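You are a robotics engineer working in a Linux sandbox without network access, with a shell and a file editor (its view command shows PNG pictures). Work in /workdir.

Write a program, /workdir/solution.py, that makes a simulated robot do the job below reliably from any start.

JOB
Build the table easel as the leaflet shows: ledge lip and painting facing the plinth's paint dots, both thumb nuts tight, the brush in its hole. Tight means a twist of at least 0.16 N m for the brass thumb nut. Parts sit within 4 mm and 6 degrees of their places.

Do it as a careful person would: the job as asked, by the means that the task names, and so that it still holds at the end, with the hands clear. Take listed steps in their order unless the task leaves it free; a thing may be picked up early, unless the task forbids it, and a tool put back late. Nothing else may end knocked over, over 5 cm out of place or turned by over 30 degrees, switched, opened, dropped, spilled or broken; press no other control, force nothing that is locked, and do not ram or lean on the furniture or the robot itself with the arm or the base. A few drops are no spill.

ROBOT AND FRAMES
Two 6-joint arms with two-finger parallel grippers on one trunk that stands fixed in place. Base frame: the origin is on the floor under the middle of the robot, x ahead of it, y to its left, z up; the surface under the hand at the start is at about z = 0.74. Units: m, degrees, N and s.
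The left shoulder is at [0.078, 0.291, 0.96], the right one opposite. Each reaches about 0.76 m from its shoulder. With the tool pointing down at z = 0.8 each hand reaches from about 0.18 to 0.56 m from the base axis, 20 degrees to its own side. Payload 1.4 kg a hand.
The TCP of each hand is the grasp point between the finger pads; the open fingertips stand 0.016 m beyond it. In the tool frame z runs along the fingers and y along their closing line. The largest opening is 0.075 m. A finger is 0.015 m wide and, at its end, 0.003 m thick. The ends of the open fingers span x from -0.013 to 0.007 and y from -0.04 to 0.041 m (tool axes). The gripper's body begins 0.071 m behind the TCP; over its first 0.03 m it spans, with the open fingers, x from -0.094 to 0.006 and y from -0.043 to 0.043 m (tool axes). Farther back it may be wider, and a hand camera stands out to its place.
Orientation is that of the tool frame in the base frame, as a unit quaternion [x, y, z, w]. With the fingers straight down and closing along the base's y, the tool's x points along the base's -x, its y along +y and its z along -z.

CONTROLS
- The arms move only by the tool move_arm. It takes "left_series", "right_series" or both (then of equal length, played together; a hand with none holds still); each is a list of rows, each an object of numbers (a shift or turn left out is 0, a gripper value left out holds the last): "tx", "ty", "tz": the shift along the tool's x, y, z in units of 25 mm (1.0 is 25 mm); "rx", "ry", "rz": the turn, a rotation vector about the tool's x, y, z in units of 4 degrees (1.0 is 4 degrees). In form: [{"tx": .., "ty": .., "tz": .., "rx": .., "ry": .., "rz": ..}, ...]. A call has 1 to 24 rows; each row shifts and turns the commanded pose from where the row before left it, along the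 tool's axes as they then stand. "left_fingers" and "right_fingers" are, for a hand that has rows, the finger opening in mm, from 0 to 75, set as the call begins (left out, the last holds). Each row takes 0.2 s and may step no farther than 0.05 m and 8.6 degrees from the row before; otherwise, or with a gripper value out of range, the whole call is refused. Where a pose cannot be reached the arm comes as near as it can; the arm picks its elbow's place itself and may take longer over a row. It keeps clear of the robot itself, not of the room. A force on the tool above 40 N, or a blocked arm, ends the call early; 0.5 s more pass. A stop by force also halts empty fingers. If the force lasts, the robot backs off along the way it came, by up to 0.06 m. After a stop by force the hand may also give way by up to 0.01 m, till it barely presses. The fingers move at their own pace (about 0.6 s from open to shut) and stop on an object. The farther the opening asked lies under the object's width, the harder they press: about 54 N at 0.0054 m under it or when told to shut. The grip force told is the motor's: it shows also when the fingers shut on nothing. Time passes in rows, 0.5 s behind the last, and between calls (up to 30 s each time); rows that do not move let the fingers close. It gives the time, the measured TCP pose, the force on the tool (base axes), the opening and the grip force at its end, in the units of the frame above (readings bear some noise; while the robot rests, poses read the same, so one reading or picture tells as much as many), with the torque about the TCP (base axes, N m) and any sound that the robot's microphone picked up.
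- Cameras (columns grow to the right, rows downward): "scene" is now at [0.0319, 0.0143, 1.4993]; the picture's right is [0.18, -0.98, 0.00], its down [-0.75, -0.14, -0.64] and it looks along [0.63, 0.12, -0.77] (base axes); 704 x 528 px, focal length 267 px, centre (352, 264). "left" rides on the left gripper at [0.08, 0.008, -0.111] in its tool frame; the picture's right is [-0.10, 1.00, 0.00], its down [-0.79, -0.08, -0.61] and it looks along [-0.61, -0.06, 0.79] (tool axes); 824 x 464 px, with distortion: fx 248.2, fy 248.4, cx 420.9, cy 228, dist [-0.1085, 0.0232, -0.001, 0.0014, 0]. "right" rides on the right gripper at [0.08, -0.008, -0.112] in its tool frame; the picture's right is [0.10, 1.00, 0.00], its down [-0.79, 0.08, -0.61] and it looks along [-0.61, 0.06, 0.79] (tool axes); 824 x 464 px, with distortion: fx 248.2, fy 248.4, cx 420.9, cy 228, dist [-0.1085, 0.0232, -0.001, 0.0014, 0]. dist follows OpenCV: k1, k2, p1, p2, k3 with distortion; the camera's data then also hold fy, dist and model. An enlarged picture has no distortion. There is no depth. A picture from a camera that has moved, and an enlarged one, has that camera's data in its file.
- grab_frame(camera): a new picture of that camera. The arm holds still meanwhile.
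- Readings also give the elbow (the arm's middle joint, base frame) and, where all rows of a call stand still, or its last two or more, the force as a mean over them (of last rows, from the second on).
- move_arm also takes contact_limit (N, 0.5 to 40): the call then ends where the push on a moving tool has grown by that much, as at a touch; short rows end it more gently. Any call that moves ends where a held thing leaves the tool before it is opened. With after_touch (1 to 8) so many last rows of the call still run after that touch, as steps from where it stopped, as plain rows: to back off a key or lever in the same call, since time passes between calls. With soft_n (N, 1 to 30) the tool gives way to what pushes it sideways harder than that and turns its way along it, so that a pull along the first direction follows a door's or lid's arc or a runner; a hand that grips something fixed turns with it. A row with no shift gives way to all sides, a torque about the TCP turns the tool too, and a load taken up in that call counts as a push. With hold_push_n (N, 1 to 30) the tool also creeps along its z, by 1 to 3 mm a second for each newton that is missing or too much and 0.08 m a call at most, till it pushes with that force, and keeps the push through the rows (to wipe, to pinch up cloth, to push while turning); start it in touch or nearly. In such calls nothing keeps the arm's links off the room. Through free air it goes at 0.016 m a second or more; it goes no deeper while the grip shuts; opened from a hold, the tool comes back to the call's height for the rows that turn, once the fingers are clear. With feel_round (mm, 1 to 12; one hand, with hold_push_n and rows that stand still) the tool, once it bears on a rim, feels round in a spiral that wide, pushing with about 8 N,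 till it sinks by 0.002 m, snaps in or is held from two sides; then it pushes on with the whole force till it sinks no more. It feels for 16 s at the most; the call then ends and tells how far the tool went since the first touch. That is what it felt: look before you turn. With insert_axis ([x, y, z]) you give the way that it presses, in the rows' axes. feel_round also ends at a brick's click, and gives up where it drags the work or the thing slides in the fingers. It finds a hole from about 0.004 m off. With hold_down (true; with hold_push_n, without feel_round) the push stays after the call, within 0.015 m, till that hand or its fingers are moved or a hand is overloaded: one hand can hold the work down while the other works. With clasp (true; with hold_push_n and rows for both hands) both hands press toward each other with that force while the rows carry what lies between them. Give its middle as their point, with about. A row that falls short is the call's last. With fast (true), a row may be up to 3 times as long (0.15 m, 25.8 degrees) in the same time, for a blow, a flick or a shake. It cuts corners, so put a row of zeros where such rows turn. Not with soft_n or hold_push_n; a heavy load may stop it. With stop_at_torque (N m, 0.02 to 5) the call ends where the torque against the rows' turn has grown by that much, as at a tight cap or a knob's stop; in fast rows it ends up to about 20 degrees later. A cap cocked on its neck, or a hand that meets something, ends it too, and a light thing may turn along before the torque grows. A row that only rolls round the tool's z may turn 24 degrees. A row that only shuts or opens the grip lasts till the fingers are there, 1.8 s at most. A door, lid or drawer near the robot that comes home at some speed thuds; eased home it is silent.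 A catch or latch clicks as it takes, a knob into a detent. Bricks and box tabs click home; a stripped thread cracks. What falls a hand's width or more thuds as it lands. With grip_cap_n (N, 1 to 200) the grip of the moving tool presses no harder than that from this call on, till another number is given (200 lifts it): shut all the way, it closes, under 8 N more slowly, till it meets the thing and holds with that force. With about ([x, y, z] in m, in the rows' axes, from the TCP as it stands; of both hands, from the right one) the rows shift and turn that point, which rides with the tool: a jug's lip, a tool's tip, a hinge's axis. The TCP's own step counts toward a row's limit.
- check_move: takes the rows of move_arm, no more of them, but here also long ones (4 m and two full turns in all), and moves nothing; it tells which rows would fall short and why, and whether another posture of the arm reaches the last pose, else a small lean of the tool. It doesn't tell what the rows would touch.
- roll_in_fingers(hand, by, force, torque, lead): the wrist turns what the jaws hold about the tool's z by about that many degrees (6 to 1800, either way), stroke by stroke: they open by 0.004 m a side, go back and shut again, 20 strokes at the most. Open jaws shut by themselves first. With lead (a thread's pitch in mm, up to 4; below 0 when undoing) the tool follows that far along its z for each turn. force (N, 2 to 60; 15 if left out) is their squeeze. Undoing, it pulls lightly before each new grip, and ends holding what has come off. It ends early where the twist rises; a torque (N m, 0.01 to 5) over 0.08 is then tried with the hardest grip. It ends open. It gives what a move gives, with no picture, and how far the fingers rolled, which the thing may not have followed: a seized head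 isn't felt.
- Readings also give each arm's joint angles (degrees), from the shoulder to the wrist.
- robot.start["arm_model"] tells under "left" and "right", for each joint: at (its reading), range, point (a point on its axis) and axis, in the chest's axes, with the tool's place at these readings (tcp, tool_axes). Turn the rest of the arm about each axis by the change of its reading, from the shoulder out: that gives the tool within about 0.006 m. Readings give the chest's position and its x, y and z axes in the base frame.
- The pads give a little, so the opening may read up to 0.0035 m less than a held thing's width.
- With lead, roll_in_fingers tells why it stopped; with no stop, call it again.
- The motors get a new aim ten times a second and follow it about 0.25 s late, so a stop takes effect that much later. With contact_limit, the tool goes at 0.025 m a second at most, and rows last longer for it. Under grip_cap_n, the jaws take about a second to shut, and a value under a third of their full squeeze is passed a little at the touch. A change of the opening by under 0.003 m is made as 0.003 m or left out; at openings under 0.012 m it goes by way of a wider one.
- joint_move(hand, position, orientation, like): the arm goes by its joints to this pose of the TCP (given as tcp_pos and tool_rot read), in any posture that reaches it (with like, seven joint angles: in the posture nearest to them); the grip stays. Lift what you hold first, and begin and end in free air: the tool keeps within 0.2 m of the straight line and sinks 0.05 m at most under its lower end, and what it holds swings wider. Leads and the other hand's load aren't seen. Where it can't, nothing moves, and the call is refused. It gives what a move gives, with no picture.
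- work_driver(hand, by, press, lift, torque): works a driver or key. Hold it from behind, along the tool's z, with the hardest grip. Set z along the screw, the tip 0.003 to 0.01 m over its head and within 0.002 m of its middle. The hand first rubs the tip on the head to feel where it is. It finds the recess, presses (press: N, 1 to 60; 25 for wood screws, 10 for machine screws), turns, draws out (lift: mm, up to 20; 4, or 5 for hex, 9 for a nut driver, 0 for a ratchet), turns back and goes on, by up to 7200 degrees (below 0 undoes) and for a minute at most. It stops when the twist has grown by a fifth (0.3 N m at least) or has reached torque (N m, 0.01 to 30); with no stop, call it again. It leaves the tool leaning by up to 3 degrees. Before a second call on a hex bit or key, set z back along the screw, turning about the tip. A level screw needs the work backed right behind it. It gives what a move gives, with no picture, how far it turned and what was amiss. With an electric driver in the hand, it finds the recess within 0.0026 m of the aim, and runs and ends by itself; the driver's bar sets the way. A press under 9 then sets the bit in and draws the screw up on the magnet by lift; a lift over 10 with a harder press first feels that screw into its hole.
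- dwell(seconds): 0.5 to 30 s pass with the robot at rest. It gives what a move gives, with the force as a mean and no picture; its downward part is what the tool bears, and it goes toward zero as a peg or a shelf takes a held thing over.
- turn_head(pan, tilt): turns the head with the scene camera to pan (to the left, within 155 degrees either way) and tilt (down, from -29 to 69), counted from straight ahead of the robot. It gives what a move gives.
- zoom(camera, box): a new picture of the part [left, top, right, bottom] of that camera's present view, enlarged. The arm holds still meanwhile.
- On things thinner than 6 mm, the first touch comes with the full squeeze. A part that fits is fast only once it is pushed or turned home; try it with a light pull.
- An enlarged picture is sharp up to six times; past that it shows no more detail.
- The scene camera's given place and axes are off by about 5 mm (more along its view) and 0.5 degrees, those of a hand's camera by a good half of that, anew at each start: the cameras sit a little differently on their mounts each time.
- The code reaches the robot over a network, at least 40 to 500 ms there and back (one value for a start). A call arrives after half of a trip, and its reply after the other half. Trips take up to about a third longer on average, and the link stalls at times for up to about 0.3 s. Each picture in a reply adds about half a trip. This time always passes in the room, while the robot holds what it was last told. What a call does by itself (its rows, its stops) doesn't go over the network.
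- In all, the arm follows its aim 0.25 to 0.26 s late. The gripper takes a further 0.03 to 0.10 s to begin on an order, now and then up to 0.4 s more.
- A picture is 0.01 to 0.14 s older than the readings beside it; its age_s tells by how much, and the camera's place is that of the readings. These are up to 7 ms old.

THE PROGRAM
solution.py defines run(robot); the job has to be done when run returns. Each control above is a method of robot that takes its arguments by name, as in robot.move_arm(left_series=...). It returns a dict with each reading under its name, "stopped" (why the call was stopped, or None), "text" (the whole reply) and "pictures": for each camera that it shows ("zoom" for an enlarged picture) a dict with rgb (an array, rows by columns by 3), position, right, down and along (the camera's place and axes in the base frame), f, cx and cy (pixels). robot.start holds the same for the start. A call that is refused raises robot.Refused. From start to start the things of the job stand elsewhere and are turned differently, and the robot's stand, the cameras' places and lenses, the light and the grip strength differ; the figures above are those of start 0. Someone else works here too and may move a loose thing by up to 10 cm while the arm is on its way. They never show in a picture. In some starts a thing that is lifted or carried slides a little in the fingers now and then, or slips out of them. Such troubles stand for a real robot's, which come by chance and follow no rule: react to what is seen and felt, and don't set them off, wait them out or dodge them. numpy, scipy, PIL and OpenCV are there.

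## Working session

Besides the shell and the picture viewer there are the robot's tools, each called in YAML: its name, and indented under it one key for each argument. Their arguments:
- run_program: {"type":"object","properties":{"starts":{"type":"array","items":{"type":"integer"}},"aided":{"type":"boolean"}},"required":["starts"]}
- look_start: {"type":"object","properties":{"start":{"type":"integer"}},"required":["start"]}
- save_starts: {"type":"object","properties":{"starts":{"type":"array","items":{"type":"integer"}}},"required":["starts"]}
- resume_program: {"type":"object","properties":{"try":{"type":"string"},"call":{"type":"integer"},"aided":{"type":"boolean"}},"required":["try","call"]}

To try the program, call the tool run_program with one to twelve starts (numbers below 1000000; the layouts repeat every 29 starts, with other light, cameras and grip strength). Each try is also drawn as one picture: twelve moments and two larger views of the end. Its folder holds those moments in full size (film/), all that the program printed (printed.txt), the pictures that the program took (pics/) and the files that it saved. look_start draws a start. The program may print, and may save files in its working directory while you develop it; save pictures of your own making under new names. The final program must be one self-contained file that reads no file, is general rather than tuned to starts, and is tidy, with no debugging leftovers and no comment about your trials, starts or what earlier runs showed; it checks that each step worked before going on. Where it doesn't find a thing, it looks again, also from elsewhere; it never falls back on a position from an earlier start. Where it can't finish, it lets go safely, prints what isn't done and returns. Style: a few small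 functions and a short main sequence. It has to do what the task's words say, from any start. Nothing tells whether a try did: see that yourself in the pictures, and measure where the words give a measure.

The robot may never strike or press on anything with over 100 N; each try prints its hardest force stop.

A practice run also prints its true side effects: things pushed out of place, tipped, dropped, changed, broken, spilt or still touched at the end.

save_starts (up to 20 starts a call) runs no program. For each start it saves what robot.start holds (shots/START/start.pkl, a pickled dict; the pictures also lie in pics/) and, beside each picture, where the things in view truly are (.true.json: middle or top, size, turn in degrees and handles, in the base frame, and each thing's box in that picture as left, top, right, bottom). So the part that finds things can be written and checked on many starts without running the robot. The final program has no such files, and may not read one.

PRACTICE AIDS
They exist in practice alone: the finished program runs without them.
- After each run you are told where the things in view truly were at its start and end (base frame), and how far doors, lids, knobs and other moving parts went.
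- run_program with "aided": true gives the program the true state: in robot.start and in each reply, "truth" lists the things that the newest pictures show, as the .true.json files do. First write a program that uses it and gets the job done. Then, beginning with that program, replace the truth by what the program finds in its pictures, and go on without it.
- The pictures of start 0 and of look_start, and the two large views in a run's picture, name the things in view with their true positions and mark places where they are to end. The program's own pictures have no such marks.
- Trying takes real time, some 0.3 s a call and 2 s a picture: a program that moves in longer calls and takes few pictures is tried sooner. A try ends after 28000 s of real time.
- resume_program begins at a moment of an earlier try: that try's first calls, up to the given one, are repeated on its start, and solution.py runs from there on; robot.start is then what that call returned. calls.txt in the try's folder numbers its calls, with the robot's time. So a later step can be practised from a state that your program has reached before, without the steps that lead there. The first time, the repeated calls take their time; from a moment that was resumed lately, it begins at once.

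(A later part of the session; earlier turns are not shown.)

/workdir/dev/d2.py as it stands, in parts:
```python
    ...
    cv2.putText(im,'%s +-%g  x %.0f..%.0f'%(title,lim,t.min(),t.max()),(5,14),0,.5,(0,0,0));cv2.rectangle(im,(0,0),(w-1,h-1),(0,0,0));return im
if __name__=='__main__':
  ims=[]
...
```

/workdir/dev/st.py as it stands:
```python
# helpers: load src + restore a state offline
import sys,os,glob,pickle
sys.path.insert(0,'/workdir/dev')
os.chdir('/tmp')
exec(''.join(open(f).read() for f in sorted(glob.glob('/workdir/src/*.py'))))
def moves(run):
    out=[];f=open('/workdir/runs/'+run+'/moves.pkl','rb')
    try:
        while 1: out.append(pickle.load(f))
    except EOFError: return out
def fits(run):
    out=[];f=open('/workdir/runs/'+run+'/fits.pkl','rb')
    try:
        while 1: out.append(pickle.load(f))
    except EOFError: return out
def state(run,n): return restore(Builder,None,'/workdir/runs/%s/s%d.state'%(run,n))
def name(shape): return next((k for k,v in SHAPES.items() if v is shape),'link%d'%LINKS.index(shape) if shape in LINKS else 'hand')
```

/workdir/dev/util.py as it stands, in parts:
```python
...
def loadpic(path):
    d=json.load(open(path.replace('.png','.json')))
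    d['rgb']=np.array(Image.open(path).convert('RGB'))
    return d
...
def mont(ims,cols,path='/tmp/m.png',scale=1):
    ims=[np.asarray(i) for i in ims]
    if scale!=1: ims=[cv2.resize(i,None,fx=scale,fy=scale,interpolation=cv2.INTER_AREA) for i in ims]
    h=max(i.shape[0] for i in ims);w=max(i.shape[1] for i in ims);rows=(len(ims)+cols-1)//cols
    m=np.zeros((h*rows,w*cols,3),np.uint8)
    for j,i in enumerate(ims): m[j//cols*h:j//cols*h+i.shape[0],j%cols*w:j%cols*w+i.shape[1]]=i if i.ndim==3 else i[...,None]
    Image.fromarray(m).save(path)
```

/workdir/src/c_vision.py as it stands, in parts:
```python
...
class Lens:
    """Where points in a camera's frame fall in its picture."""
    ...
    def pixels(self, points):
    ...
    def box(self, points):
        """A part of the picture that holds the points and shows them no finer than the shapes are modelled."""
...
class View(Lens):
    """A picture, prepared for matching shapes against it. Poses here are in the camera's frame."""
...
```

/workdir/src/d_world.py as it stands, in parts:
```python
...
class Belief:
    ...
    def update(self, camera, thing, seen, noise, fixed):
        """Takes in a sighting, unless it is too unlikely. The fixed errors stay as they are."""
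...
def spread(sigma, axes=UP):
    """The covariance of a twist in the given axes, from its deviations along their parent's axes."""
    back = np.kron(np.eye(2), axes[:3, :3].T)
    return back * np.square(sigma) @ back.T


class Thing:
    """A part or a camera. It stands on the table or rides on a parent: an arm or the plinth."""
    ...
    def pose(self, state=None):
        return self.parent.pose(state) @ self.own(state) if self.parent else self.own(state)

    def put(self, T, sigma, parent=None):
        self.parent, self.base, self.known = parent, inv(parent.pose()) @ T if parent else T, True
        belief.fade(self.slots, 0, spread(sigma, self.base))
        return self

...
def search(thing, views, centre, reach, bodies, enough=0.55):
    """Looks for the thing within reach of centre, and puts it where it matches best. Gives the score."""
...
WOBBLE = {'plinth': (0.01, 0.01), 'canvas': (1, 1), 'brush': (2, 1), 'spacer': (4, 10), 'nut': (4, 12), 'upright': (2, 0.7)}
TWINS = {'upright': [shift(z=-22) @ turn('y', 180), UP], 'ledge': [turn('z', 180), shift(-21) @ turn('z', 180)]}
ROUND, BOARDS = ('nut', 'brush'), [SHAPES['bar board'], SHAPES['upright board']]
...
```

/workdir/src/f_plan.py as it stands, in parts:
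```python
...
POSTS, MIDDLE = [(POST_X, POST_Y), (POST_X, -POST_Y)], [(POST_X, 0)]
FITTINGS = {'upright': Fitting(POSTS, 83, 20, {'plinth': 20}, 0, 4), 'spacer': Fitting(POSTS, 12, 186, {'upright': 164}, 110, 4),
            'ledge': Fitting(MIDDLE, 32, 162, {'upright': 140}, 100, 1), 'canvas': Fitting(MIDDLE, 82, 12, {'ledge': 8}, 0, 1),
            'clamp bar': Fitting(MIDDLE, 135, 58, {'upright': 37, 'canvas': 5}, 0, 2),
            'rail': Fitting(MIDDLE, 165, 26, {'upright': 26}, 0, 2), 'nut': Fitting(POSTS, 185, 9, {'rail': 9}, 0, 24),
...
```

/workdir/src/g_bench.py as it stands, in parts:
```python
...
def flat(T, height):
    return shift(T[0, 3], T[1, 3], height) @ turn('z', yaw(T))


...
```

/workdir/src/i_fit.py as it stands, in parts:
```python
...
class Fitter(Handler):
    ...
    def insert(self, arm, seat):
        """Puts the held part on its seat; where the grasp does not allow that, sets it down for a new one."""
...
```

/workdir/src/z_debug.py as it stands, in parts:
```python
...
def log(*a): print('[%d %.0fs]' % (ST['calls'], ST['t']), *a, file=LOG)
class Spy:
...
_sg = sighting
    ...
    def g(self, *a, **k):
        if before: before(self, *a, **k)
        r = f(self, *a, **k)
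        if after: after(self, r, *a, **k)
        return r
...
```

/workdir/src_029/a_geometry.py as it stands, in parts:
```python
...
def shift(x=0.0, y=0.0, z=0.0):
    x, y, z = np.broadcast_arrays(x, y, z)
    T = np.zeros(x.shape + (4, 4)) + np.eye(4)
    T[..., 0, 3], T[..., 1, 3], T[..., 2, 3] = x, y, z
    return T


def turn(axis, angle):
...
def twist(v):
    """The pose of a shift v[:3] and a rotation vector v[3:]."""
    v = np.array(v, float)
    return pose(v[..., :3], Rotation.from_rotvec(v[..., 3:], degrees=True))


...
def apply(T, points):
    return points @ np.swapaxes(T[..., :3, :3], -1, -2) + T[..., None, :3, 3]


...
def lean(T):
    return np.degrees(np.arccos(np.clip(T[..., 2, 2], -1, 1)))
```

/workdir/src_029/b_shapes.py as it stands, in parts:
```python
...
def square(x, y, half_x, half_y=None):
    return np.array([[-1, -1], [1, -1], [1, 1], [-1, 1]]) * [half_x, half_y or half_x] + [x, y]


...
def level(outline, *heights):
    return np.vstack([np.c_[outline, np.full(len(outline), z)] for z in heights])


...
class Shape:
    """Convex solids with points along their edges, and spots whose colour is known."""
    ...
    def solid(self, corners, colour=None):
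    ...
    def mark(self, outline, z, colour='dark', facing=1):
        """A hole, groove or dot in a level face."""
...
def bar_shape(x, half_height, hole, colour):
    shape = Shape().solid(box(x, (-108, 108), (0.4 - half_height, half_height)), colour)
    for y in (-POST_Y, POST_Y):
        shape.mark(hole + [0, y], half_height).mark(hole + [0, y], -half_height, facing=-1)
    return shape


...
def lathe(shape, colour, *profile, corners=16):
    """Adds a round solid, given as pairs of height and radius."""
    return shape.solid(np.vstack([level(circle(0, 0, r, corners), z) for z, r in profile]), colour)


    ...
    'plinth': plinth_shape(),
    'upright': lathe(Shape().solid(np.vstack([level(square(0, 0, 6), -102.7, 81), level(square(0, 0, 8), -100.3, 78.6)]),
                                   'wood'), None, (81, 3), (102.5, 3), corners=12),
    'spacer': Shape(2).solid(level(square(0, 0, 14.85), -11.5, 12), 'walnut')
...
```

```bash
cd /workdir/dev; grep -n "search ledge\|search upright" ../runs/037_start1/log.txt ../runs/037_start18/log.txt | cut -c1-150; python - <<'E'
from util import *
ims=[Image.open('/workdir/runs/037_start%s/v%03d.jpg'%a).convert('RGB') for a in (('1',11),('2',11),('18',11),('18',14))]
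mont(ims,2)
E
```

```text
../runs/037_start1/log.txt:14:[12 7s]   search ledge scene v1 0.79 [353.3 311.0 763.4 -0.0 3.8 -3.2]
../runs/037_start1/log.txt:15:[13 7s]   search ledge scene v11 0.61 [353.3 311.0 763.4 -0.0 3.8 -3.2]
../runs/037_start1/log.txt:16:[13 7s]   search ledge scene v1 0.52 [393.1 305.0 779.0 9.3 2.8 175.3]
../runs/037_start1/log.txt:17:[14 7s]   search ledge scene v12 0.61 [393.1 305.0 779.0 9.3 2.8 175.3]
../runs/037_start1/log.txt:18:[14 7s]   search ledge scene v1 0.60 [484.9 -5.6 773.7 2.7 0.6 -1.2]
../runs/037_start1/log.txt:19:[15 7s]   search ledge scene v13 0.47 [484.9 -5.6 773.7 2.7 0.6 -1.2]
../runs/037_start1/log.txt:22:[16 7s]   search upright scene v1 0.82 [369.3 -305.0 763.8 90.1 -0.1 0.1]
../runs/037_start1/log.txt:23:[17 7s]   search upright scene v15 0.83 [369.1 -309.2 763.6 90.3 -0.0 0.3]
../runs/037_start1/log.txt:24:[17 7s]   search upright scene v1 0.77 [429.6 -305.3 763.7 90.2 0.0 0.2]
../runs/037_start1/log.txt:25:[18 7s]   search upright scene v16 0.85 [430.9 -310.9 762.5 91.2 0.5 0.8]
../runs/037_start18/log.txt:14:[12 7s]   search ledge scene v1 0.83 [244.5 391.0 763.7 4.0 -0.1 -171.0]
../runs/037_start18/log.txt:15:[13 7s]   search ledge scene v11 0.72 [244.8 391.8 761.7 3.2 0.7 -170.8]
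../runs/037_start18/log.txt:18:[14 7s]   search upright scene v1 0.76 [280.8 -199.2 762.7 90.5 -3.6 -3.4]
../runs/037_start18/log.txt:19:[15 7s]   search upright scene v13 0.89 [281.5 -202.6 761.2 91.3 -3.5 -3.0]
../runs/037_start18/log.txt:20:[15 7s]   search upright scene v1 0.74 [340.1 -200.6 763.8 90.0 -3.8 -3.6]
../runs/037_start18/log.txt:21:[16 7s]   search upright scene v14 0.88 [342.1 -207.6 761.2 91.4 -3.4 -2.8]
```

View /tmp/m.png

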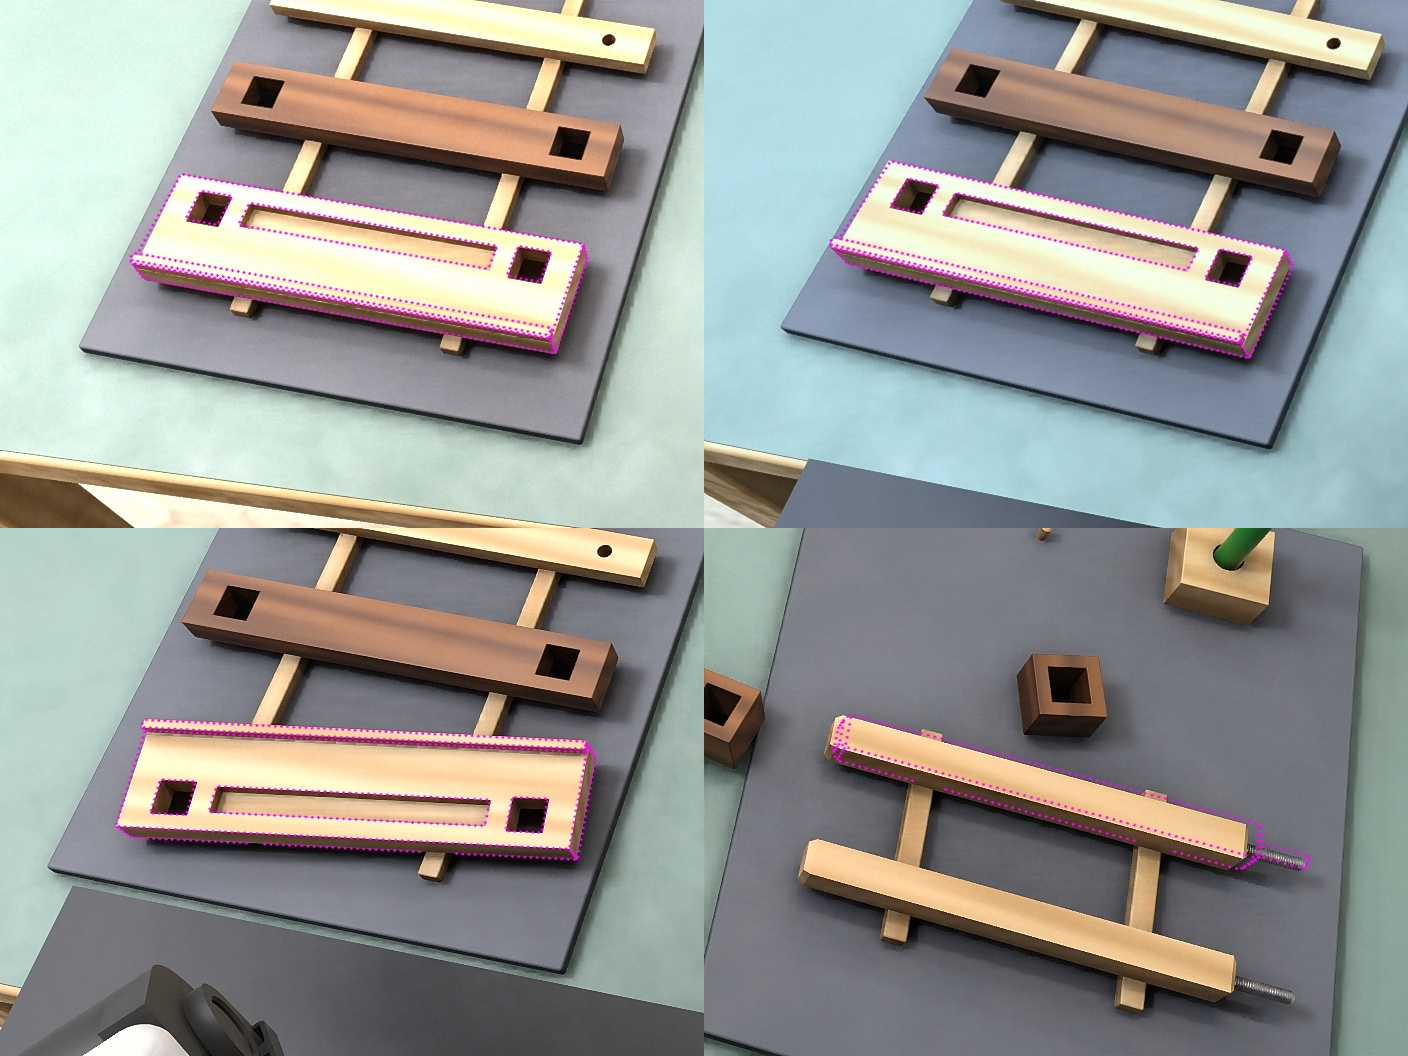

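```bash
cd /workdir; python - <<'E'
import json,glob,re,numpy as np
np.set_printoptions(precision=1,suppress=True)
t=json.load(open(glob.glob('shots/18/pics/*scene*.true.json')[0]));print(str(t)[:900])
E
```

```text
{'time_s': 0.0, 'things': [{'name': 'easel upright', 'centre': [0.275, -0.208, 0.764], 'size': [0.016, 0.016, 0.206], 'yaw': -93.0, 'tilt': 90, 'foot_top_z': [0.756, 0.772], 'box': [427, 314, 529, 348]}, {'name': 'square spacer', 'centre': [0.348, -0.062, 0.756], 'size': [0.03, 0.03, 0.024], 'yaw': -112.0, 'tilt': 17, 'foot_top_z': [0.74, 0.772], 'box': [401, 279, 421, 299]}, {'name': 'easel upright', 'centre': [0.335, -0.214, 0.764], 'size': [0.016, 0.016, 0.206], 'yaw': -93.0, 'tilt': 90, 'foot_top_z': [0.756, 0.772], 'box': [433, 288, 531, 320]}, {'name': 'square spacer', 'centre': [0.387, -0.213, 0.76], 'size': [0.03, 0.03, 0.024], 'yaw': 9.0, 'tilt': 0, 'foot_top_z': [0.748, 0.772], 'box': [472, 276, 491, 293]}, {'name': 'easel ledge', 'centre': [0.258, 0.384, 0.766], 'size': [0.216, 0.054, 0.02], 'yaw': 98.0, 'tilt': 0, 'foot_top_z': [0.756, 0.776], 'box': [149, 271, 255, 302]}, {'
```

```bash
cd /workdir; cat > dev/se.py <<'E'
# survey errors vs truth: se.py RUNNO
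import json,glob,re,sys,numpy as np
np.set_printoptions(precision=0,suppress=True,formatter={'float_kind':lambda v:'%3.0f'%v})
N={'upright':'upright','spacer':'spacer','ledge':'ledge','clamp bar':'clamp','rail':'rail','nut':'nut','brush':'brush','canvas':'canvas','plinth':'plinth'}
for d in sorted(glob.glob('/workdir/runs/%s_start*'%sys.argv[1]),key=lambda d:int(d.split('start')[-1])):
    s=int(d.split('start')[-1]);t=json.load(open(glob.glob('/workdir/shots/%d/pics/*scene*.true.json'%(s%29))[0]))['things'];out=[]
    for l in open(d+'/log.txt'):
        if 'STEP 1' in l: break
        m=re.search(r'search ([a-z ]+) scene v(\d+) ([\d.]+) \[(.*)\]',l);o=re.search(r'obs plinth .*?\[(.*?)\] -> \[(.*)\]',l)
        if o:
            c=np.array([x['centre'] for x in t if 'plinth' in x['name']][0])*1000
            out.append('PL dz %s err %s'%(o[1].split()[2],(np.array(o[2].split(),float)-c)[:2]))
        if not m or m[1] not in sys.argv[2].split(',') or float(m[3])<.6: continue
        p=np.array(m[4].split(),float)[:3];c=np.array([x['centre'] for x in t if N[m[1]] in x['name']])*1000
        if not len(c): continue
        e=p-c[np.linalg.norm(c-p,axis=1).argmin()];out.append(('%s '%m[1][:2] if m[2]=='1' else '>')+str(e))
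    print(s,*out)
E
python dev/se.py 037 upright,rail
```

```text
1 PL dz 0.2 err [ -6  -0] ra [ -5   0  -0] >[ -5  -0  -0] up [ -6   3  -0] >[ -6  -1  -0] up [ -5   3  -0] >[ -4  -3  -2]Traceback (most recent call last):
  File "/workdir/dev/se.py", line 11, in <module>
    c=np.array([x['centre'] for x in t if 'plinth' in x['name']][0])*1000
               ~~~~~~~~~~~~~~~~~~~~~~~~~~~~~~~~~~~~~~~~~~~~~~~~~^^^
IndexError: list index out of range
```

```bash
cd /workdir; sed -i "s/t=json.load(open(glob.glob('\/workdir\/shots\/%d\/pics\/\*scene\*.true.json'%(s%29))\[0\]))\['things'\]/t=[x for f in glob.glob('\/workdir\/shots\/%d\/pics\/*.true.json'%(s%29)) for x in json.load(open(f))['things']]/; s/if 'plinth' in x\['name'\]\]\[0\])/if 'plinth' in x['name']]+[[0,0,0]])[0]/" dev/se.py; python dev/se.py 037 upright,rail
```

```text
1 PL dz 0.2 err [ -6  -0] ra [ -5   0  -0] >[ -5  -0  -0] up [ -6   3  -0] >[ -6  -1  -0] up [ -5   3  -0] >[ -4  -3  -2]
2 PL dz 5.4 err [428  94] ra [  3  -0  -0] >[  3  -0  -1] up [  3   2  -0] >[  3  -2  -0] up [  3   2  -0] >[  5  -5  -2]
7 PL dz -6.4 err [  1   3] ra [ -0   4  -0] >[ -1   3  -0] up [  3   6  -0] >[  5   1  -2] up [  3   6  -0] >[  3   2  -1]
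8 PL dz -4.0 err [ -4   4] ra [ -5   5  -0] >[ -5   5  -0] up [ -2   7  -0] >[ -2   2  -1] up [ -2   7  -0] >[ -3   7  -0]
9 PL dz 7.3 err [ -4   6] ra [ -5   8  -0] >[ -5   7  -0] up [ -2   6  -0] >[ -1   3  -2] up [ 84 300  -7] up [ -7 277  19] >[ -7 277  19] up [ -2   8  -0] >[ -3   5  -0]
10 PL dz -1.7 err [422  43] ra [ -1  -2  -0] >[ -2  -2  -1] up [ -4   1  -0] >[ -4   0  -0] up [ -4   1  -0] >[ -4  -3  -0]
12 PL dz 10.2 err [  4   3] ra [  3   4  -0] >[  3   4  -1] up [  7   6  -0] >[  8   0  -2] up [  6   5  -0] >[  8  21  -2]
13 PL dz 5.4 err [  0  -9] ra [  2  -8  -0] >[  2  -9  -1] up [  0  -6  -0] >[  2 -11  -2] up [ 68 285  19] up [  0  -6  -0] >[ -0  -9  -0]
17 PL dz -2.3 err [  6   8] ra [  6   8  -0] >[  6   8  -0] up [  7  10  -0] >[  8   5  -2] up [  7  11  -0] >[  6   7  -0]
18 PL dz -2.4 err [  1  11] ra [ -2  12  -0] >[ -2  12  -1] up [  6   9  -1] >[  6   5  -3] up [  5  13  -0] >[  7   6  -3]
19 PL dz -7.8 err [  3  -1] ra [  6   0  -1] >[  6   0  -2] up [  2   2  -0] >[  2   2  -0] up [  2   3  -0] >[  2  -2  -0]
35 PL dz -0.6 err [  2   2] ra [  3   3  -0] >[  3   2  -1] up [  4   5  -0] >[  6  -1  -2] up [  4   2  -1] >[  5  -1  -2]
```

```bash
cd /workdir; export OMP_NUM_THREADS=1; cat > /tmp/up3.py <<'E'
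import sys,re; sys.path.insert(0,'/workdir/dev')
import st
from st import *
from util import loadpic,mont
def files(run): return [f for f in sorted(glob.glob('/workdir/runs/%s/pics/*.png'%run)) if not f.split('/')[-1].startswith('000')]
ims=[]
for run in ['033_start0','033_start3','033_start5','033_start11']:
    if not os.path.exists('/workdir/runs/'+run): continue
    F=files(run);n=0
    for f in fits(run):
        if f[1]=='upright' and f[2]!='scene' and not f[6] and f[3][0]>.75 and f[-1][2,3]<770:
            p=loadpic(F[f[0]-1]);p.update({k:v for k,v in f[4].items()});L=Lens(p);T=f[3][1]
            up=(inv(f[-2]@T))[:3,2];ax=np.abs(up).argmax();o=1-ax
            zs=np.arange(-112,112,.2);ws=np.arange(-14,14,.2)
            X=np.zeros((len(ws),len(zs),3));X[...,2]=zs;X[...,o]=ws[:,None];X[...,ax]=8*np.sign(up[ax])
            u=np.float32(L.pixels(apply(T,X.reshape(-1,3))).reshape(len(ws),len(zs),2))
            im=cv2.remap(p['rgb'],u,None,cv2.INTER_CUBIC)
            for z in (-102.7,-100.3,78.6,81): im[:25,int(round((z+112)*5))]=(255,0,255);im[-25:,int(round((z+112)*5))]=(255,0,255)
            cv2.putText(im,'%s %d z%.0f'%(run,f[0],(f[-2]@T)[2,3]),(400,20),0,.6,(255,255,0));ims.append(im);n+=1
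            if n==2: break
print(len(ims));mont(ims,1)
E
ls runs | grep 033; python /tmp/up3.py
```

```text
033_start14
033_start15
033_start16
033_start17
033_start18
033_start19
033_start2
033_start29
033_start30
033_start33
033_start35
033_start7
0Traceback (most recent call last):
  File "/tmp/up3.py", line 21, in <module>
    print(len(ims));mont(ims,1)
                    ~~~~^^^^^^^
  File "/workdir/dev/util.py", line 25, in mont
    h=max(i.shape[0] for i in ims);w=max(i.shape[1] for i in ims);rows=(len(ims)+cols-1)//cols
ValueError: max() iterable argument is empty
```

```bash
cd /workdir; export OMP_NUM_THREADS=1; sed -i "s/\['033_start0','033_start3','033_start5','033_start11'\]/['033_start14','033_start15','033_start16','033_start35']/" /tmp/up3.py; python /tmp/up3.py
```

```text
8
```

View /tmp/m.png

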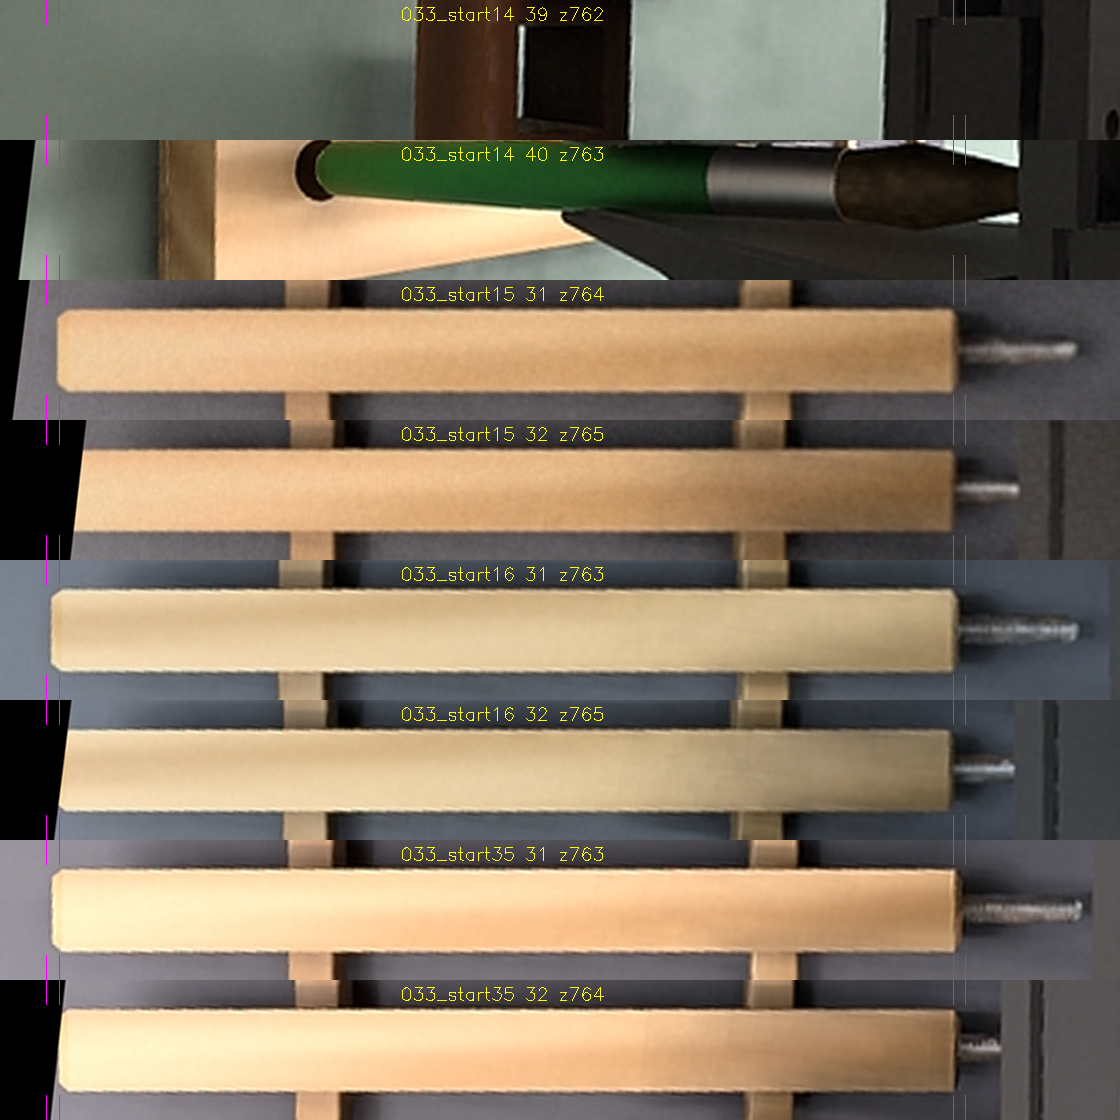

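```bash
cd /workdir; export OMP_NUM_THREADS=1 OPENBLAS_NUM_THREADS=1; cat > /tmp/rep3.py <<'E'
import sys,re; sys.path.insert(0,'/workdir/dev')
import st
from st import *
from util import loadpic
def files(run): return [f for f in sorted(glob.glob('/workdir/runs/%s/pics/*.png'%run)) if not f.split('/')[-1].startswith('000')]
cases=[]
for d in sorted(glob.glob('/workdir/runs/037_start*'),key=lambda d:int(d.split('start')[-1])):
    run=d.split('/')[-1];F=files(run);fs=fits(run)
    cam=Thing('scene').put(fs[-1][-2],[1]*6)
    for l in open(d+'/log.txt'):
        m=re.search(r'search (upright) scene v(\d+) ([\d.]+) \[(.*)\]',l)
        if not m or m[2]=='1' or float(m[3])<.76: continue
        T=twist(np.array(m[4].split(),float));v=View(loadpic(F[int(m[2])-1]),cam);C=cam.pose();dp=0.012*np.r_[(inv(T)@C)[:3,3],0,0,0]
        best=max((st._sg(v,Thing('upright'),inv(C)@T,spread([4,4,4,.7,.7,3],T)+np.outer(dp,dp),[]) for i in range(3)),key=lambda s:s[0])
        cases.append((v,best[1],C))
def model(a,b,c,d,e,w0=6,w1=6): return lathe(Shape().solid(np.vstack([level(square(0,0,w0),a),level(square(0,0,w1),d), level(square(0, 0, 8), b,c)]),'wood'), None, (d, 3), (e, 3), corners=12)
for par in [(-102.7,-100.3,78.6,81,102.5),(-102.5,-100.5,77.5,79.5,102.5),(-102.5,-100.5,77.5,79.5,103.5),(-102,-100,78,80,103),(-102,-100,77,79,103),(-102,-100,78,79,103,6,7),(-102,-100,78,79.5,103,6,6.5),(-102,-100,78,80,104)]:
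    t=Thing('upright');t.shape=model(*par);R=[]
    for v,T,C in cases:
        dp=0.006*np.r_[inv(T)[:3,3],0,0,0]
        s=max((st._sg(v,t,T,spread([.5]*3+[.3]*3)+np.outer(dp,dp),[]) for i in range(2)),key=lambda s:s[0]);R.append((s[0],(C@s[1])[2,3]-764))
    R=np.array(R);print(par,'score %.3f dz %.1f sd %.1f'%(R[:,0].mean(),R[:,1].mean(),R[:,1].std()))
E
python /tmp/rep3.py
```

```text
(-102.7, -100.3, 78.6, 81, 102.5) score 0.880 dz -8.8 sd 1.8
(-102.5, -100.5, 77.5, 79.5, 102.5) score 0.844 dz -3.5 sd 1.7
(-102.5, -100.5, 77.5, 79.5, 103.5) score 0.849 dz -3.6 sd 1.9
(-102, -100, 78, 80, 103) score 0.847 dz -3.6 sd 1.9
(-102, -100, 77, 79, 103) score 0.840 dz -0.5 sd 2.1
(-102, -100, 78, 79, 103, 6, 7) score 0.837 dz -3.8 sd 1.9
(-102, -100, 78, 79.5, 103, 6, 6.5) score 0.842 dz -3.5 sd 1.8
(-102, -100, 78, 80, 104) score 0.849 dz -3.8 sd 1.9
```

```bash
cd /workdir; export OMP_NUM_THREADS=1 OPENBLAS_NUM_THREADS=1; sed -i 's/^for par in .*/for par in [(-103,-100.5,76.5,79,103),(-103,-100.5,76.5,79,101),(-103,-100.5,76.5,79,102),(-103,-100.5,76.5,79,103,5.5,5.5),(-103,-100.5,76.5,79,103,6.5,6.5),(-103,-100.5,76.5,79.5,103),(-103.5,-100.5,76.5,79,103),(-102.5,-100.5,76.5,79,103),(-103,-100.5,76.5,78,103,6,6.5),(-103,-100.5,76.5,79,103,6,5),(-103,-100.5,76.5,80,103,6,5)]:/' /tmp/rep3.py; python /tmp/rep3.py; cd dev; python - <<'E'
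from util import *
import glob
def files(run): return [f for f in sorted(glob.glob('/workdir/runs/%s/pics/*.png'%run)) if not f.split('/')[-1].startswith('000')]
a=np.array(Image.open(files('037_start12')[13]).convert('RGB'));b=np.array(Image.open(files('037_start18')[13]).convert('RGB'))
c=[a[185:265,100:200],a[270:350,510:610],b[175:255,100:200],b[275:355,510:610]]
mont([cv2.resize(i,None,fx=6,fy=6,interpolation=cv2.INTER_CUBIC) for i in c],2)
E
```

```text
(-103, -100.5, 76.5, 79, 103) score 0.825 dz -5.4 sd 2.8
(-103, -100.5, 76.5, 79, 101) score 0.815 dz -5.3 sd 3.0
(-103, -100.5, 76.5, 79, 102) score 0.823 dz -5.3 sd 2.7
(-103, -100.5, 76.5, 79, 103, 5.5, 5.5) score 0.811 dz -5.4 sd 2.1
(-103, -100.5, 76.5, 79, 103, 6.5, 6.5) score 0.869 dz -7.8 sd 2.2
(-103, -100.5, 76.5, 79.5, 103) score 0.873 dz -7.8 sd 2.5
(-103.5, -100.5, 76.5, 79, 103) score 0.812 dz -7.8 sd 2.6
(-102.5, -100.5, 76.5, 79, 103) score 0.810 dz -2.8 sd 3.0
(-103, -100.5, 76.5, 78, 103, 6, 6.5) score 0.810 dz -4.9 sd 2.9
(-103, -100.5, 76.5, 79, 103, 6, 5) score 0.823 dz -4.7 sd 3.5
(-103, -100.5, 76.5, 80, 103, 6, 5) score 0.800 dz -5.8 sd 2.6
```

View /tmp/m.png

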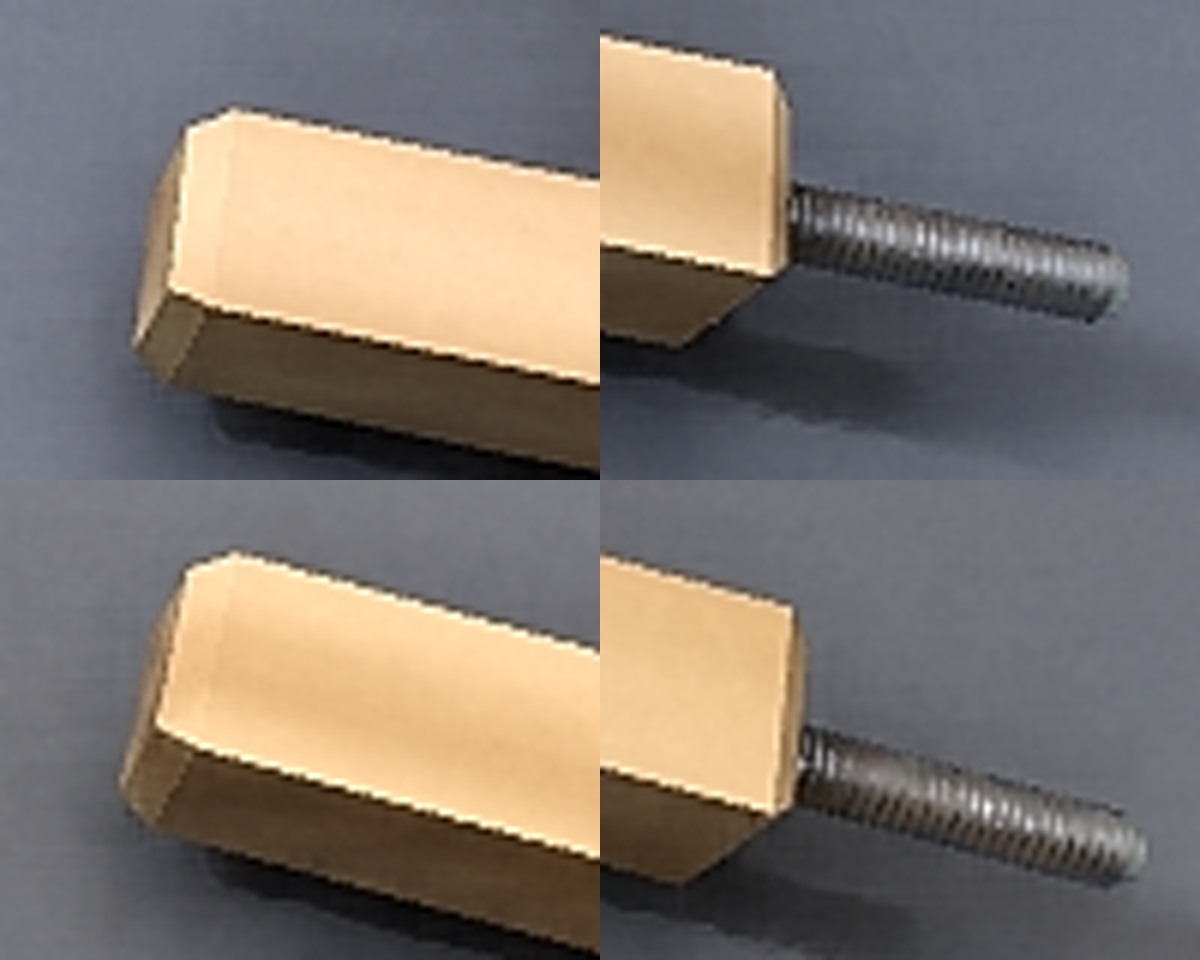

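```bash
cd /workdir; export OMP_NUM_THREADS=1 OPENBLAS_NUM_THREADS=1; sed -i 's/^for par in .*/for par in [(-103,-100,74,77,103,6.5,6.5),(-103,-100,74,77,102,6.5,6.5),(-103,-100,74,77,103,6,6),(-103,-100,74,77,103,7,7),(-103,-100,75,77,103,6.5,6.5),(-103,-100,75,77,103,6.5,6),(-103,-99.5,74,77,103,6.5,6.5),(-103,-99,73,77,103,6.5,6.5),(-103,-100,74,77,103,6.8,6.8),(-103,-100,75.5,77,103,6.5,6.5),(-103,-100,74.5,77,103,6.5,6.5),(-103,-100,74.5,77.5,103,6.5,6.5)]:/; s/spread(\[.5\]\*3+\[.3\]\*3)/spread([.5,.5,2]+[.3]*3)/' /tmp/rep3.py; python /tmp/rep3.py
```

```text
(-103, -100, 74, 77, 103, 6.5, 6.5) score 0.874 dz -0.3 sd 2.1
(-103, -100, 74, 77, 102, 6.5, 6.5) score 0.834 dz -4.0 sd 3.2
(-103, -100, 74, 77, 103, 6, 6) score 0.868 dz -0.1 sd 2.9
(-103, -100, 74, 77, 103, 7, 7) score 0.822 dz -2.1 sd 2.3
(-103, -100, 75, 77, 103, 6.5, 6.5) score 0.872 dz -0.2 sd 2.2
(-103, -100, 75, 77, 103, 6.5, 6) score 0.810 dz -3.2 sd 7.2
(-103, -99.5, 74, 77, 103, 6.5, 6.5) score 0.873 dz -1.0 sd 2.4
(-103, -99, 73, 77, 103, 6.5, 6.5) score 0.850 dz -1.7 sd 3.4
(-103, -100, 74, 77, 103, 6.8, 6.8) score 0.821 dz -1.7 sd 3.1
(-103, -100, 75.5, 77, 103, 6.5, 6.5) score 0.853 dz 0.7 sd 3.8
(-103, -100, 74.5, 77, 103, 6.5, 6.5) score 0.873 dz -0.8 sd 3.0
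(-103, -100, 74.5, 77.5, 103, 6.5, 6.5) score 0.851 dz -2.9 sd 2.7
```

```bash
cd /workdir; export OMP_NUM_THREADS=1 OPENBLAS_NUM_THREADS=1; python - <<'E'
import sys; sys.path.insert(0,'/workdir/dev'); from ed import *
sub('b_shapes.py',"""np.vstack([level(square(0, 0, 6), -102.7, 81), level(square(0, 0, 8), -100.3, 78.6)]),
                                   'wood'), None, (81, 3), (102.5, 3), corners=12),""","""np.vstack([level(square(0, 0, 6.4), -103, 77), level(square(0, 0, 8), -100, 74)]),
                                   'wood'), None, (77, 3), (103, 3), corners=12),""")
sub('f_plan.py',"{'upright': 164}","{'upright': 160}")
sub('f_plan.py',"{'upright': 140}","{'upright': 136}")
sub('f_plan.py',"{'upright': 37, ","{'upright': 33, ")
sub('d_world.py',"shift(z=-22) @ turn('y', 180)","shift(z=-26) @ turn('y', 180)")
E
cat > /tmp/rep4.py <<'E'
import sys,re; sys.path.insert(0,'/workdir/dev')
import st
from st import *
from util import loadpic
def files(run): return [f for f in sorted(glob.glob('/workdir/runs/%s/pics/*.png'%run)) if not f.split('/')[-1].startswith('000')]
def load(kind,z=None):
  cases=[]
  for d in sorted(glob.glob('/workdir/runs/037_start*'),key=lambda d:int(d.split('start')[-1])):
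    run=d.split('/')[-1];F=files(run);fs=fits(run)
    cam=Thing('scene').put(fs[-1][-2],[1]*6)
    for l in open(d+'/log.txt'):
        m=re.search(r'search (%s) scene v(\d+) ([\d.]+) \[(.*)\]'%kind,l)
        if not m or m[2]=='1' or float(m[3])<.605: continue
        T=twist(np.array(m[4].split(),float));v=View(loadpic(F[int(m[2])-1]),cam);C=cam.pose()
        if abs(T[2,3]-z)>4 or lean(T)>8: continue
        cases.append((v,inv(C)@T,C,flat(T,z)))
  return cases
def test(kind,cases,shape=None,n=3,free=3):
    t=Thing(kind);t.shape=shape or t.shape;R=[]
    for v,T,C,P in cases:
        T=inv(C)@P;dp=0.008*np.r_[inv(T)[:3,3],0,0,0]
        s=max((st._sg(v,t,T,spread([1.5]*3+[free,free,1])+np.outer(dp,dp),[]) for i in range(n)),key=lambda s:s[0]);W=C@s[1];R.append((s[0],W[2,3]-P[2,3],W[2,0]*57.3,W[2,1]*57.3))
    R=np.array(R);return 'n%d score %.3f dz %.1f (%.1f) tiltx %.1f (%.1f) tilty %.1f (%.1f)'%(len(R),R[:,0].mean(),*np.c_[np.median(R[:,1:],0),R[:,1:].std(0)].ravel())
if __name__=='__main__':
  for k,z in (('rail',761),('clamp bar',764),('ledge',764),('canvas',798),('spacer',760),('nut',755.5),('brush',815.5),('plinth',766)): print(k,test(k,load(k,z)))
E
python /tmp/rep4.py
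```

```text
rail n12 score 0.955 dz -1.3 (0.4) tiltx -0.2 (0.2) tilty 0.1 (0.1)
clamp bar n12 score 0.960 dz -0.4 (0.7) tiltx -0.2 (0.4) tilty 0.0 (0.1)
ledge n12 score 0.746 dz -0.6 (2.9) tiltx -2.5 (1.7) tilty -0.5 (0.3)
canvas n12 score 0.828 dz -0.5 (1.6) tiltx -0.1 (0.5) tilty -0.1 (0.4)
spacer n14 score 0.944 dz 2.5 (1.2) tiltx -0.0 (0.2) tilty -0.1 (0.3)
nut n3 score 0.804 dz 8.4 (1.2) tiltx 0.0 (0.4) tilty 0.3 (0.2)
brush n12 score 0.670 dz -1.1 (1.5) tiltx -1.9 (2.4) tilty -0.4 (2.1)
plinth n12 score 0.917 dz -0.0 (0.3) tiltx -0.0 (0.1) tilty 0.0 (0.0)
```

```bash
cd /workdir/dev; python - <<'E'
from util import *
import glob
def files(run): return [f for f in sorted(glob.glob('/workdir/runs/%s/pics/*.png'%run)) if not f.split('/')[-1].startswith('000')]
a=np.array(Image.open(files('037_start12')[10]).convert('RGB'));b=np.array(Image.open(files('037_start18')[10]).convert('RGB'))
c=[a[220:380,420:620],b[190:350,420:620]]
mont([cv2.resize(i,None,fx=4,fy=4,interpolation=cv2.INTER_CUBIC) for i in c],2)
E
```

```text
(no output)
```

View /tmp/m.png

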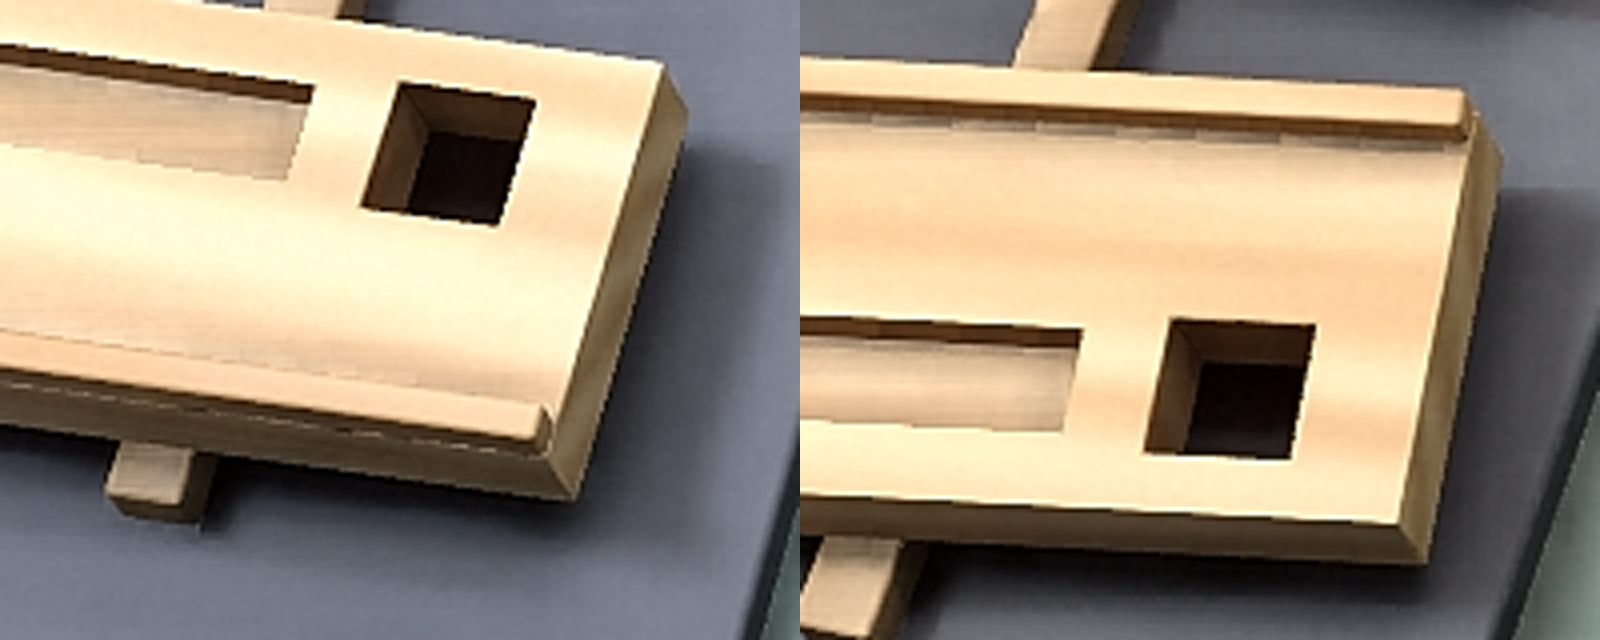

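```bash
cd /workdir; export OMP_NUM_THREADS=1 OPENBLAS_NUM_THREADS=1; cat > /tmp/rep5.py <<'E'
import sys; sys.path.insert(0,'/tmp')
from rep4 import *
cases=load('ledge',764)
def model(f,b,l0,l1,h,g=6.6,gl=66,hole=8.6,ly=108): return bar_shape((f, b), 8, square(0, 0, hole), 'wood').mark(square(0, 0, g, gl), 8, None).solid(box((l0, l1), (-ly, ly), (8, h)))
for par in [(-38,16,-38,-32,12),(-38,16,-37.7,-32.3,11.8),(-38,16,-38,-33,12),(-38,16,-37.7,-33.3,11.8),(-38,16,-37.7,-32.3,11.8,6.3),(-38,16,-37.7,-32.3,11.8,6.9),(-38,16,-37.7,-32.3,11.8,6.6,65.5),(-38,16,-37.7,-32.3,11.8,6.6,66,8.4),(-38,16,-37.7,-32.3,11.8,6.6,66,8.6,107.7)]:
    print(par,test('ledge',cases,model(*par)))
E
python /tmp/rep5.py
```

```text
(-38, 16, -38, -32, 12) n12 score 0.713 dz -5.8 (3.1) tiltx -3.6 (2.1) tilty 0.6 (0.3)
(-38, 16, -37.7, -32.3, 11.8) n12 score 0.823 dz -6.8 (2.9) tiltx 0.2 (1.5) tilty 0.8 (0.2)
(-38, 16, -38, -33, 12) n12 score 0.827 dz -7.9 (1.1) tiltx -0.3 (0.8) tilty 0.8 (0.6)
(-38, 16, -37.7, -33.3, 11.8) n12 score 0.814 dz -7.8 (2.4) tiltx 0.1 (1.4) tilty 0.8 (0.3)
(-38, 16, -37.7, -32.3, 11.8, 6.3) n12 score 0.742 dz -5.3 (2.4) tiltx -2.7 (2.2) tilty 0.5 (0.2)
(-38, 16, -37.7, -32.3, 11.8, 6.9) n12 score 0.794 dz -8.0 (3.5) tiltx 0.2 (1.7) tilty 0.9 (0.3)
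(-38, 16, -37.7, -32.3, 11.8, 6.6, 65.5) n12 score 0.832 dz -6.6 (2.8) tiltx 0.2 (1.2) tilty 0.7 (0.2)
(-38, 16, -37.7, -32.3, 11.8, 6.6, 66, 8.4) n12 score 0.785 dz -6.7 (2.8) tiltx 0.2 (1.9) tilty 0.8 (0.2)
(-38, 16, -37.7, -32.3, 11.8, 6.6, 66, 8.6, 107.7) n12 score 0.823 dz -6.8 (3.1) tiltx 0.2 (1.5) tilty 0.8 (0.2)
```

```bash
cd /workdir; export OMP_NUM_THREADS=1 OPENBLAS_NUM_THREADS=1; cat > /tmp/rep6.py <<'E'
import sys; sys.path.insert(0,'/tmp')
from rep4 import *
cases=load('ledge',764)
from util import mont
# rectify: mean profile across x of the top plane, along the middle part, after fitting holes only
holes=Shape().solid(box((0,16),(-108,108),(-7.6,8)),'wood')
for y in (-85,85): holes.mark(square(0,y,8.6),8)
e=holes.edges;holes.edges=e[(e[:,4,0]>1)|(e[:,0,0]>0.5)]
t=Thing('ledge');t.shape=holes;ims=[]
for v,T,C,P in cases:
    T=inv(C)@P;dp=0.008*np.r_[inv(T)[:3,3],0,0,0]
    s=max((st._sg(v,t,T,spread([1.5]*3+[.1,.1,1])+np.outer(dp,dp),[]) for i in range(3)),key=lambda s:s[0]);T=s[1];eye=inv(T)[:3,3]
    xs=np.arange(-55,30,.1);ys=np.arange(-50,50,1.)
    X=np.stack([*np.meshgrid(xs,ys),np.full((len(ys),len(xs)),8.)],-1);u=np.float32(v.pixels(apply(T,X.reshape(-1,3))).reshape(len(ys),len(xs),2))
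    im=cv2.remap(v.pic['rgb'],u,None,cv2.INTER_CUBIC);pr=im.astype(float).mean((0,2));g=np.gradient(cv2.GaussianBlur(pr[None],(0,0),2)[0])
    pk=[i for i in range(1,len(g)-1) if abs(g[i])>.6 and abs(g[i])>abs(g[i-1]) and abs(g[i])>=abs(g[i+1])]
    print('%.2f dz %.1f slope %.2f'%(s[0],(C@T)[2,3]-764,eye[0]/eye[2]),' '.join('%.1f%s'%(xs[i],'+-'[int(g[i]<0)]) for i in pk));ims.append(im[:60])
mont(ims,1)
E
python /tmp/rep6.py
```

```text
0.87 dz -1.7 slope -0.42 -52.4- -50.9- -48.1- -45.9- -44.0- -43.0+ -40.2- -38.2+ -37.5- -36.7- -35.7+ -31.6- -30.8+ -6.8- -1.4- -0.3- 1.3- 2.2- 3.1+ 4.0- 5.0+ 5.7- 6.7+ 15.1+ 16.0- 17.0+
0.88 dz -1.2 slope -0.39 -54.6- -51.6- -47.5- -45.1- -43.6- -42.5+ -39.3- -38.3+ -37.5- -35.9+ -34.5- -31.8- -31.0+ -6.8- -1.1- -0.1- 1.5- 2.5- 3.3+ 4.2- 5.2+ 5.7- 6.7+ 7.8- 15.1+ 16.0- 17.0+
0.87 dz -3.1 slope -0.40 -45.0- -43.7- -42.7+ -39.6- -38.3+ -37.5- -35.9+ -34.5- -31.8- -31.0+ -6.8- -1.2- 0.2- 1.4- 3.2+ 4.2- 5.6- 6.7+ 7.8- 15.0+ 16.0- 17.1+
0.91 dz -1.6 slope -0.36 -51.2- -49.3+ -48.1- -44.4- -42.9- -42.1+ -41.4- -39.0- -38.2+ -37.6- -36.9- -36.1+ -31.9- -31.2+ -6.8- -6.1+ -1.0- 0.3- 1.6- 3.5+ 4.4- 5.2+ 5.9- 6.7+ 7.6- 15.1+ 15.9- 16.7+
0.90 dz -1.2 slope -0.36 -53.9- -51.2- -50.0- -48.0- -45.1- -43.0- -42.2+ -41.4- -39.1- -38.2+ -37.5- -36.9- -36.0+ -34.7- -31.9- -31.2+ -7.6+ -6.8- -6.1+ -1.3- 0.2- 1.5- 2.8- 3.5+ 4.3- 5.1+ 5.9- 6.7+ 7.6- 15.1+ 16.0- 16.8+
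0.71 dz -2.2 slope 0.43 -54.1- -51.8+ -50.3+ -49.6+ -48.1+ -46.4+ -44.8+ -41.5- -40.7+ -39.7- -37.1+ -35.9- -35.0+ -34.3- -33.4+ -32.6- -31.8+ -30.5+ -7.7+ -6.7- -5.9+ -4.8- -3.9+ -3.1- -2.4+ -1.3+ 3.8- 6.0- 6.8+ 7.7- 15.1+ 16.0- 16.8+ 20.7+ 21.5- 22.4+ 25.2+ 27.9+
0.90 dz -1.7 slope -0.43 -54.0- -52.6- -51.1- -48.9- -46.5- -43.9- -43.1+ -42.2- -40.0- -39.1- -38.3+ -37.6- -36.6- -35.7+ -34.4- -31.6- -30.9+ -6.8- -6.1+ -1.5- -0.1- 1.1- 2.4- 3.1+ 3.9- 4.8+ 5.9- 6.7+ 7.7- 15.1+ 16.0- 16.8+
0.89 dz -0.9 slope -0.47 -53.5- -51.6- -49.4- -48.5- -46.6- -44.4- -43.6+ -42.8- -39.9- -39.0- -38.2+ -37.6- -36.9+ -36.3- -35.5+ -34.2- -31.3- -30.6+ -6.8- -1.6- -0.4- 0.9- 2.9+ 3.7- 4.5+ 5.9- 6.7+ 7.6- 15.1+ 15.9- 16.7+
0.89 dz -2.5 slope -0.25 -48.7- -43.2- -41.6- -40.6+ -39.2- -38.3+ -37.7- -36.8+ -32.6- -31.8+ -6.8- -5.9+ -0.4- 1.1- 2.3- 5.0- 6.7+ 7.7- 15.0+ 16.0- 17.0+
0.72 dz -1.1 slope 0.39 -41.2- -40.4+ -39.5- -35.7- -34.7+ -34.2- -33.3+ -31.8+ -30.5+ -7.6+ -6.7- -5.9+ -4.9- -4.0+ -3.3- -2.6+ -1.4+ 3.5- 6.0- 6.8+ 7.6- 15.1+ 16.0- 16.8+ 20.3+ 21.1- 22.0+ 23.8+ 25.1+ 27.9+ 29.4+
0.89 dz -2.8 slope -0.30 -53.6- -49.9- -48.4+ -45.3- -43.8- -42.2- -41.4+ -40.6- -39.0- -38.2+ -37.5- -36.4+ -32.3- -31.6+ -6.8- -6.1+ -0.5- 0.7- 2.0- 3.8+ 4.7- 5.5+ 5.9- 6.7+ 7.6- 15.1+ 16.0- 16.8+
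0.90 dz -2.9 slope -0.37 -51.3- -50.2- -46.6- -44.7- -43.1- -42.3+ -41.5- -39.1- -38.3+ -37.6- -37.0- -36.1+ -32.0- -31.3+ -6.8- -0.8- 0.3- 1.8- 2.7- 3.4+ 4.3- 5.1+ 5.9- 6.7+ 7.6- 15.1+ 15.9- 16.7+ 29.5-
```

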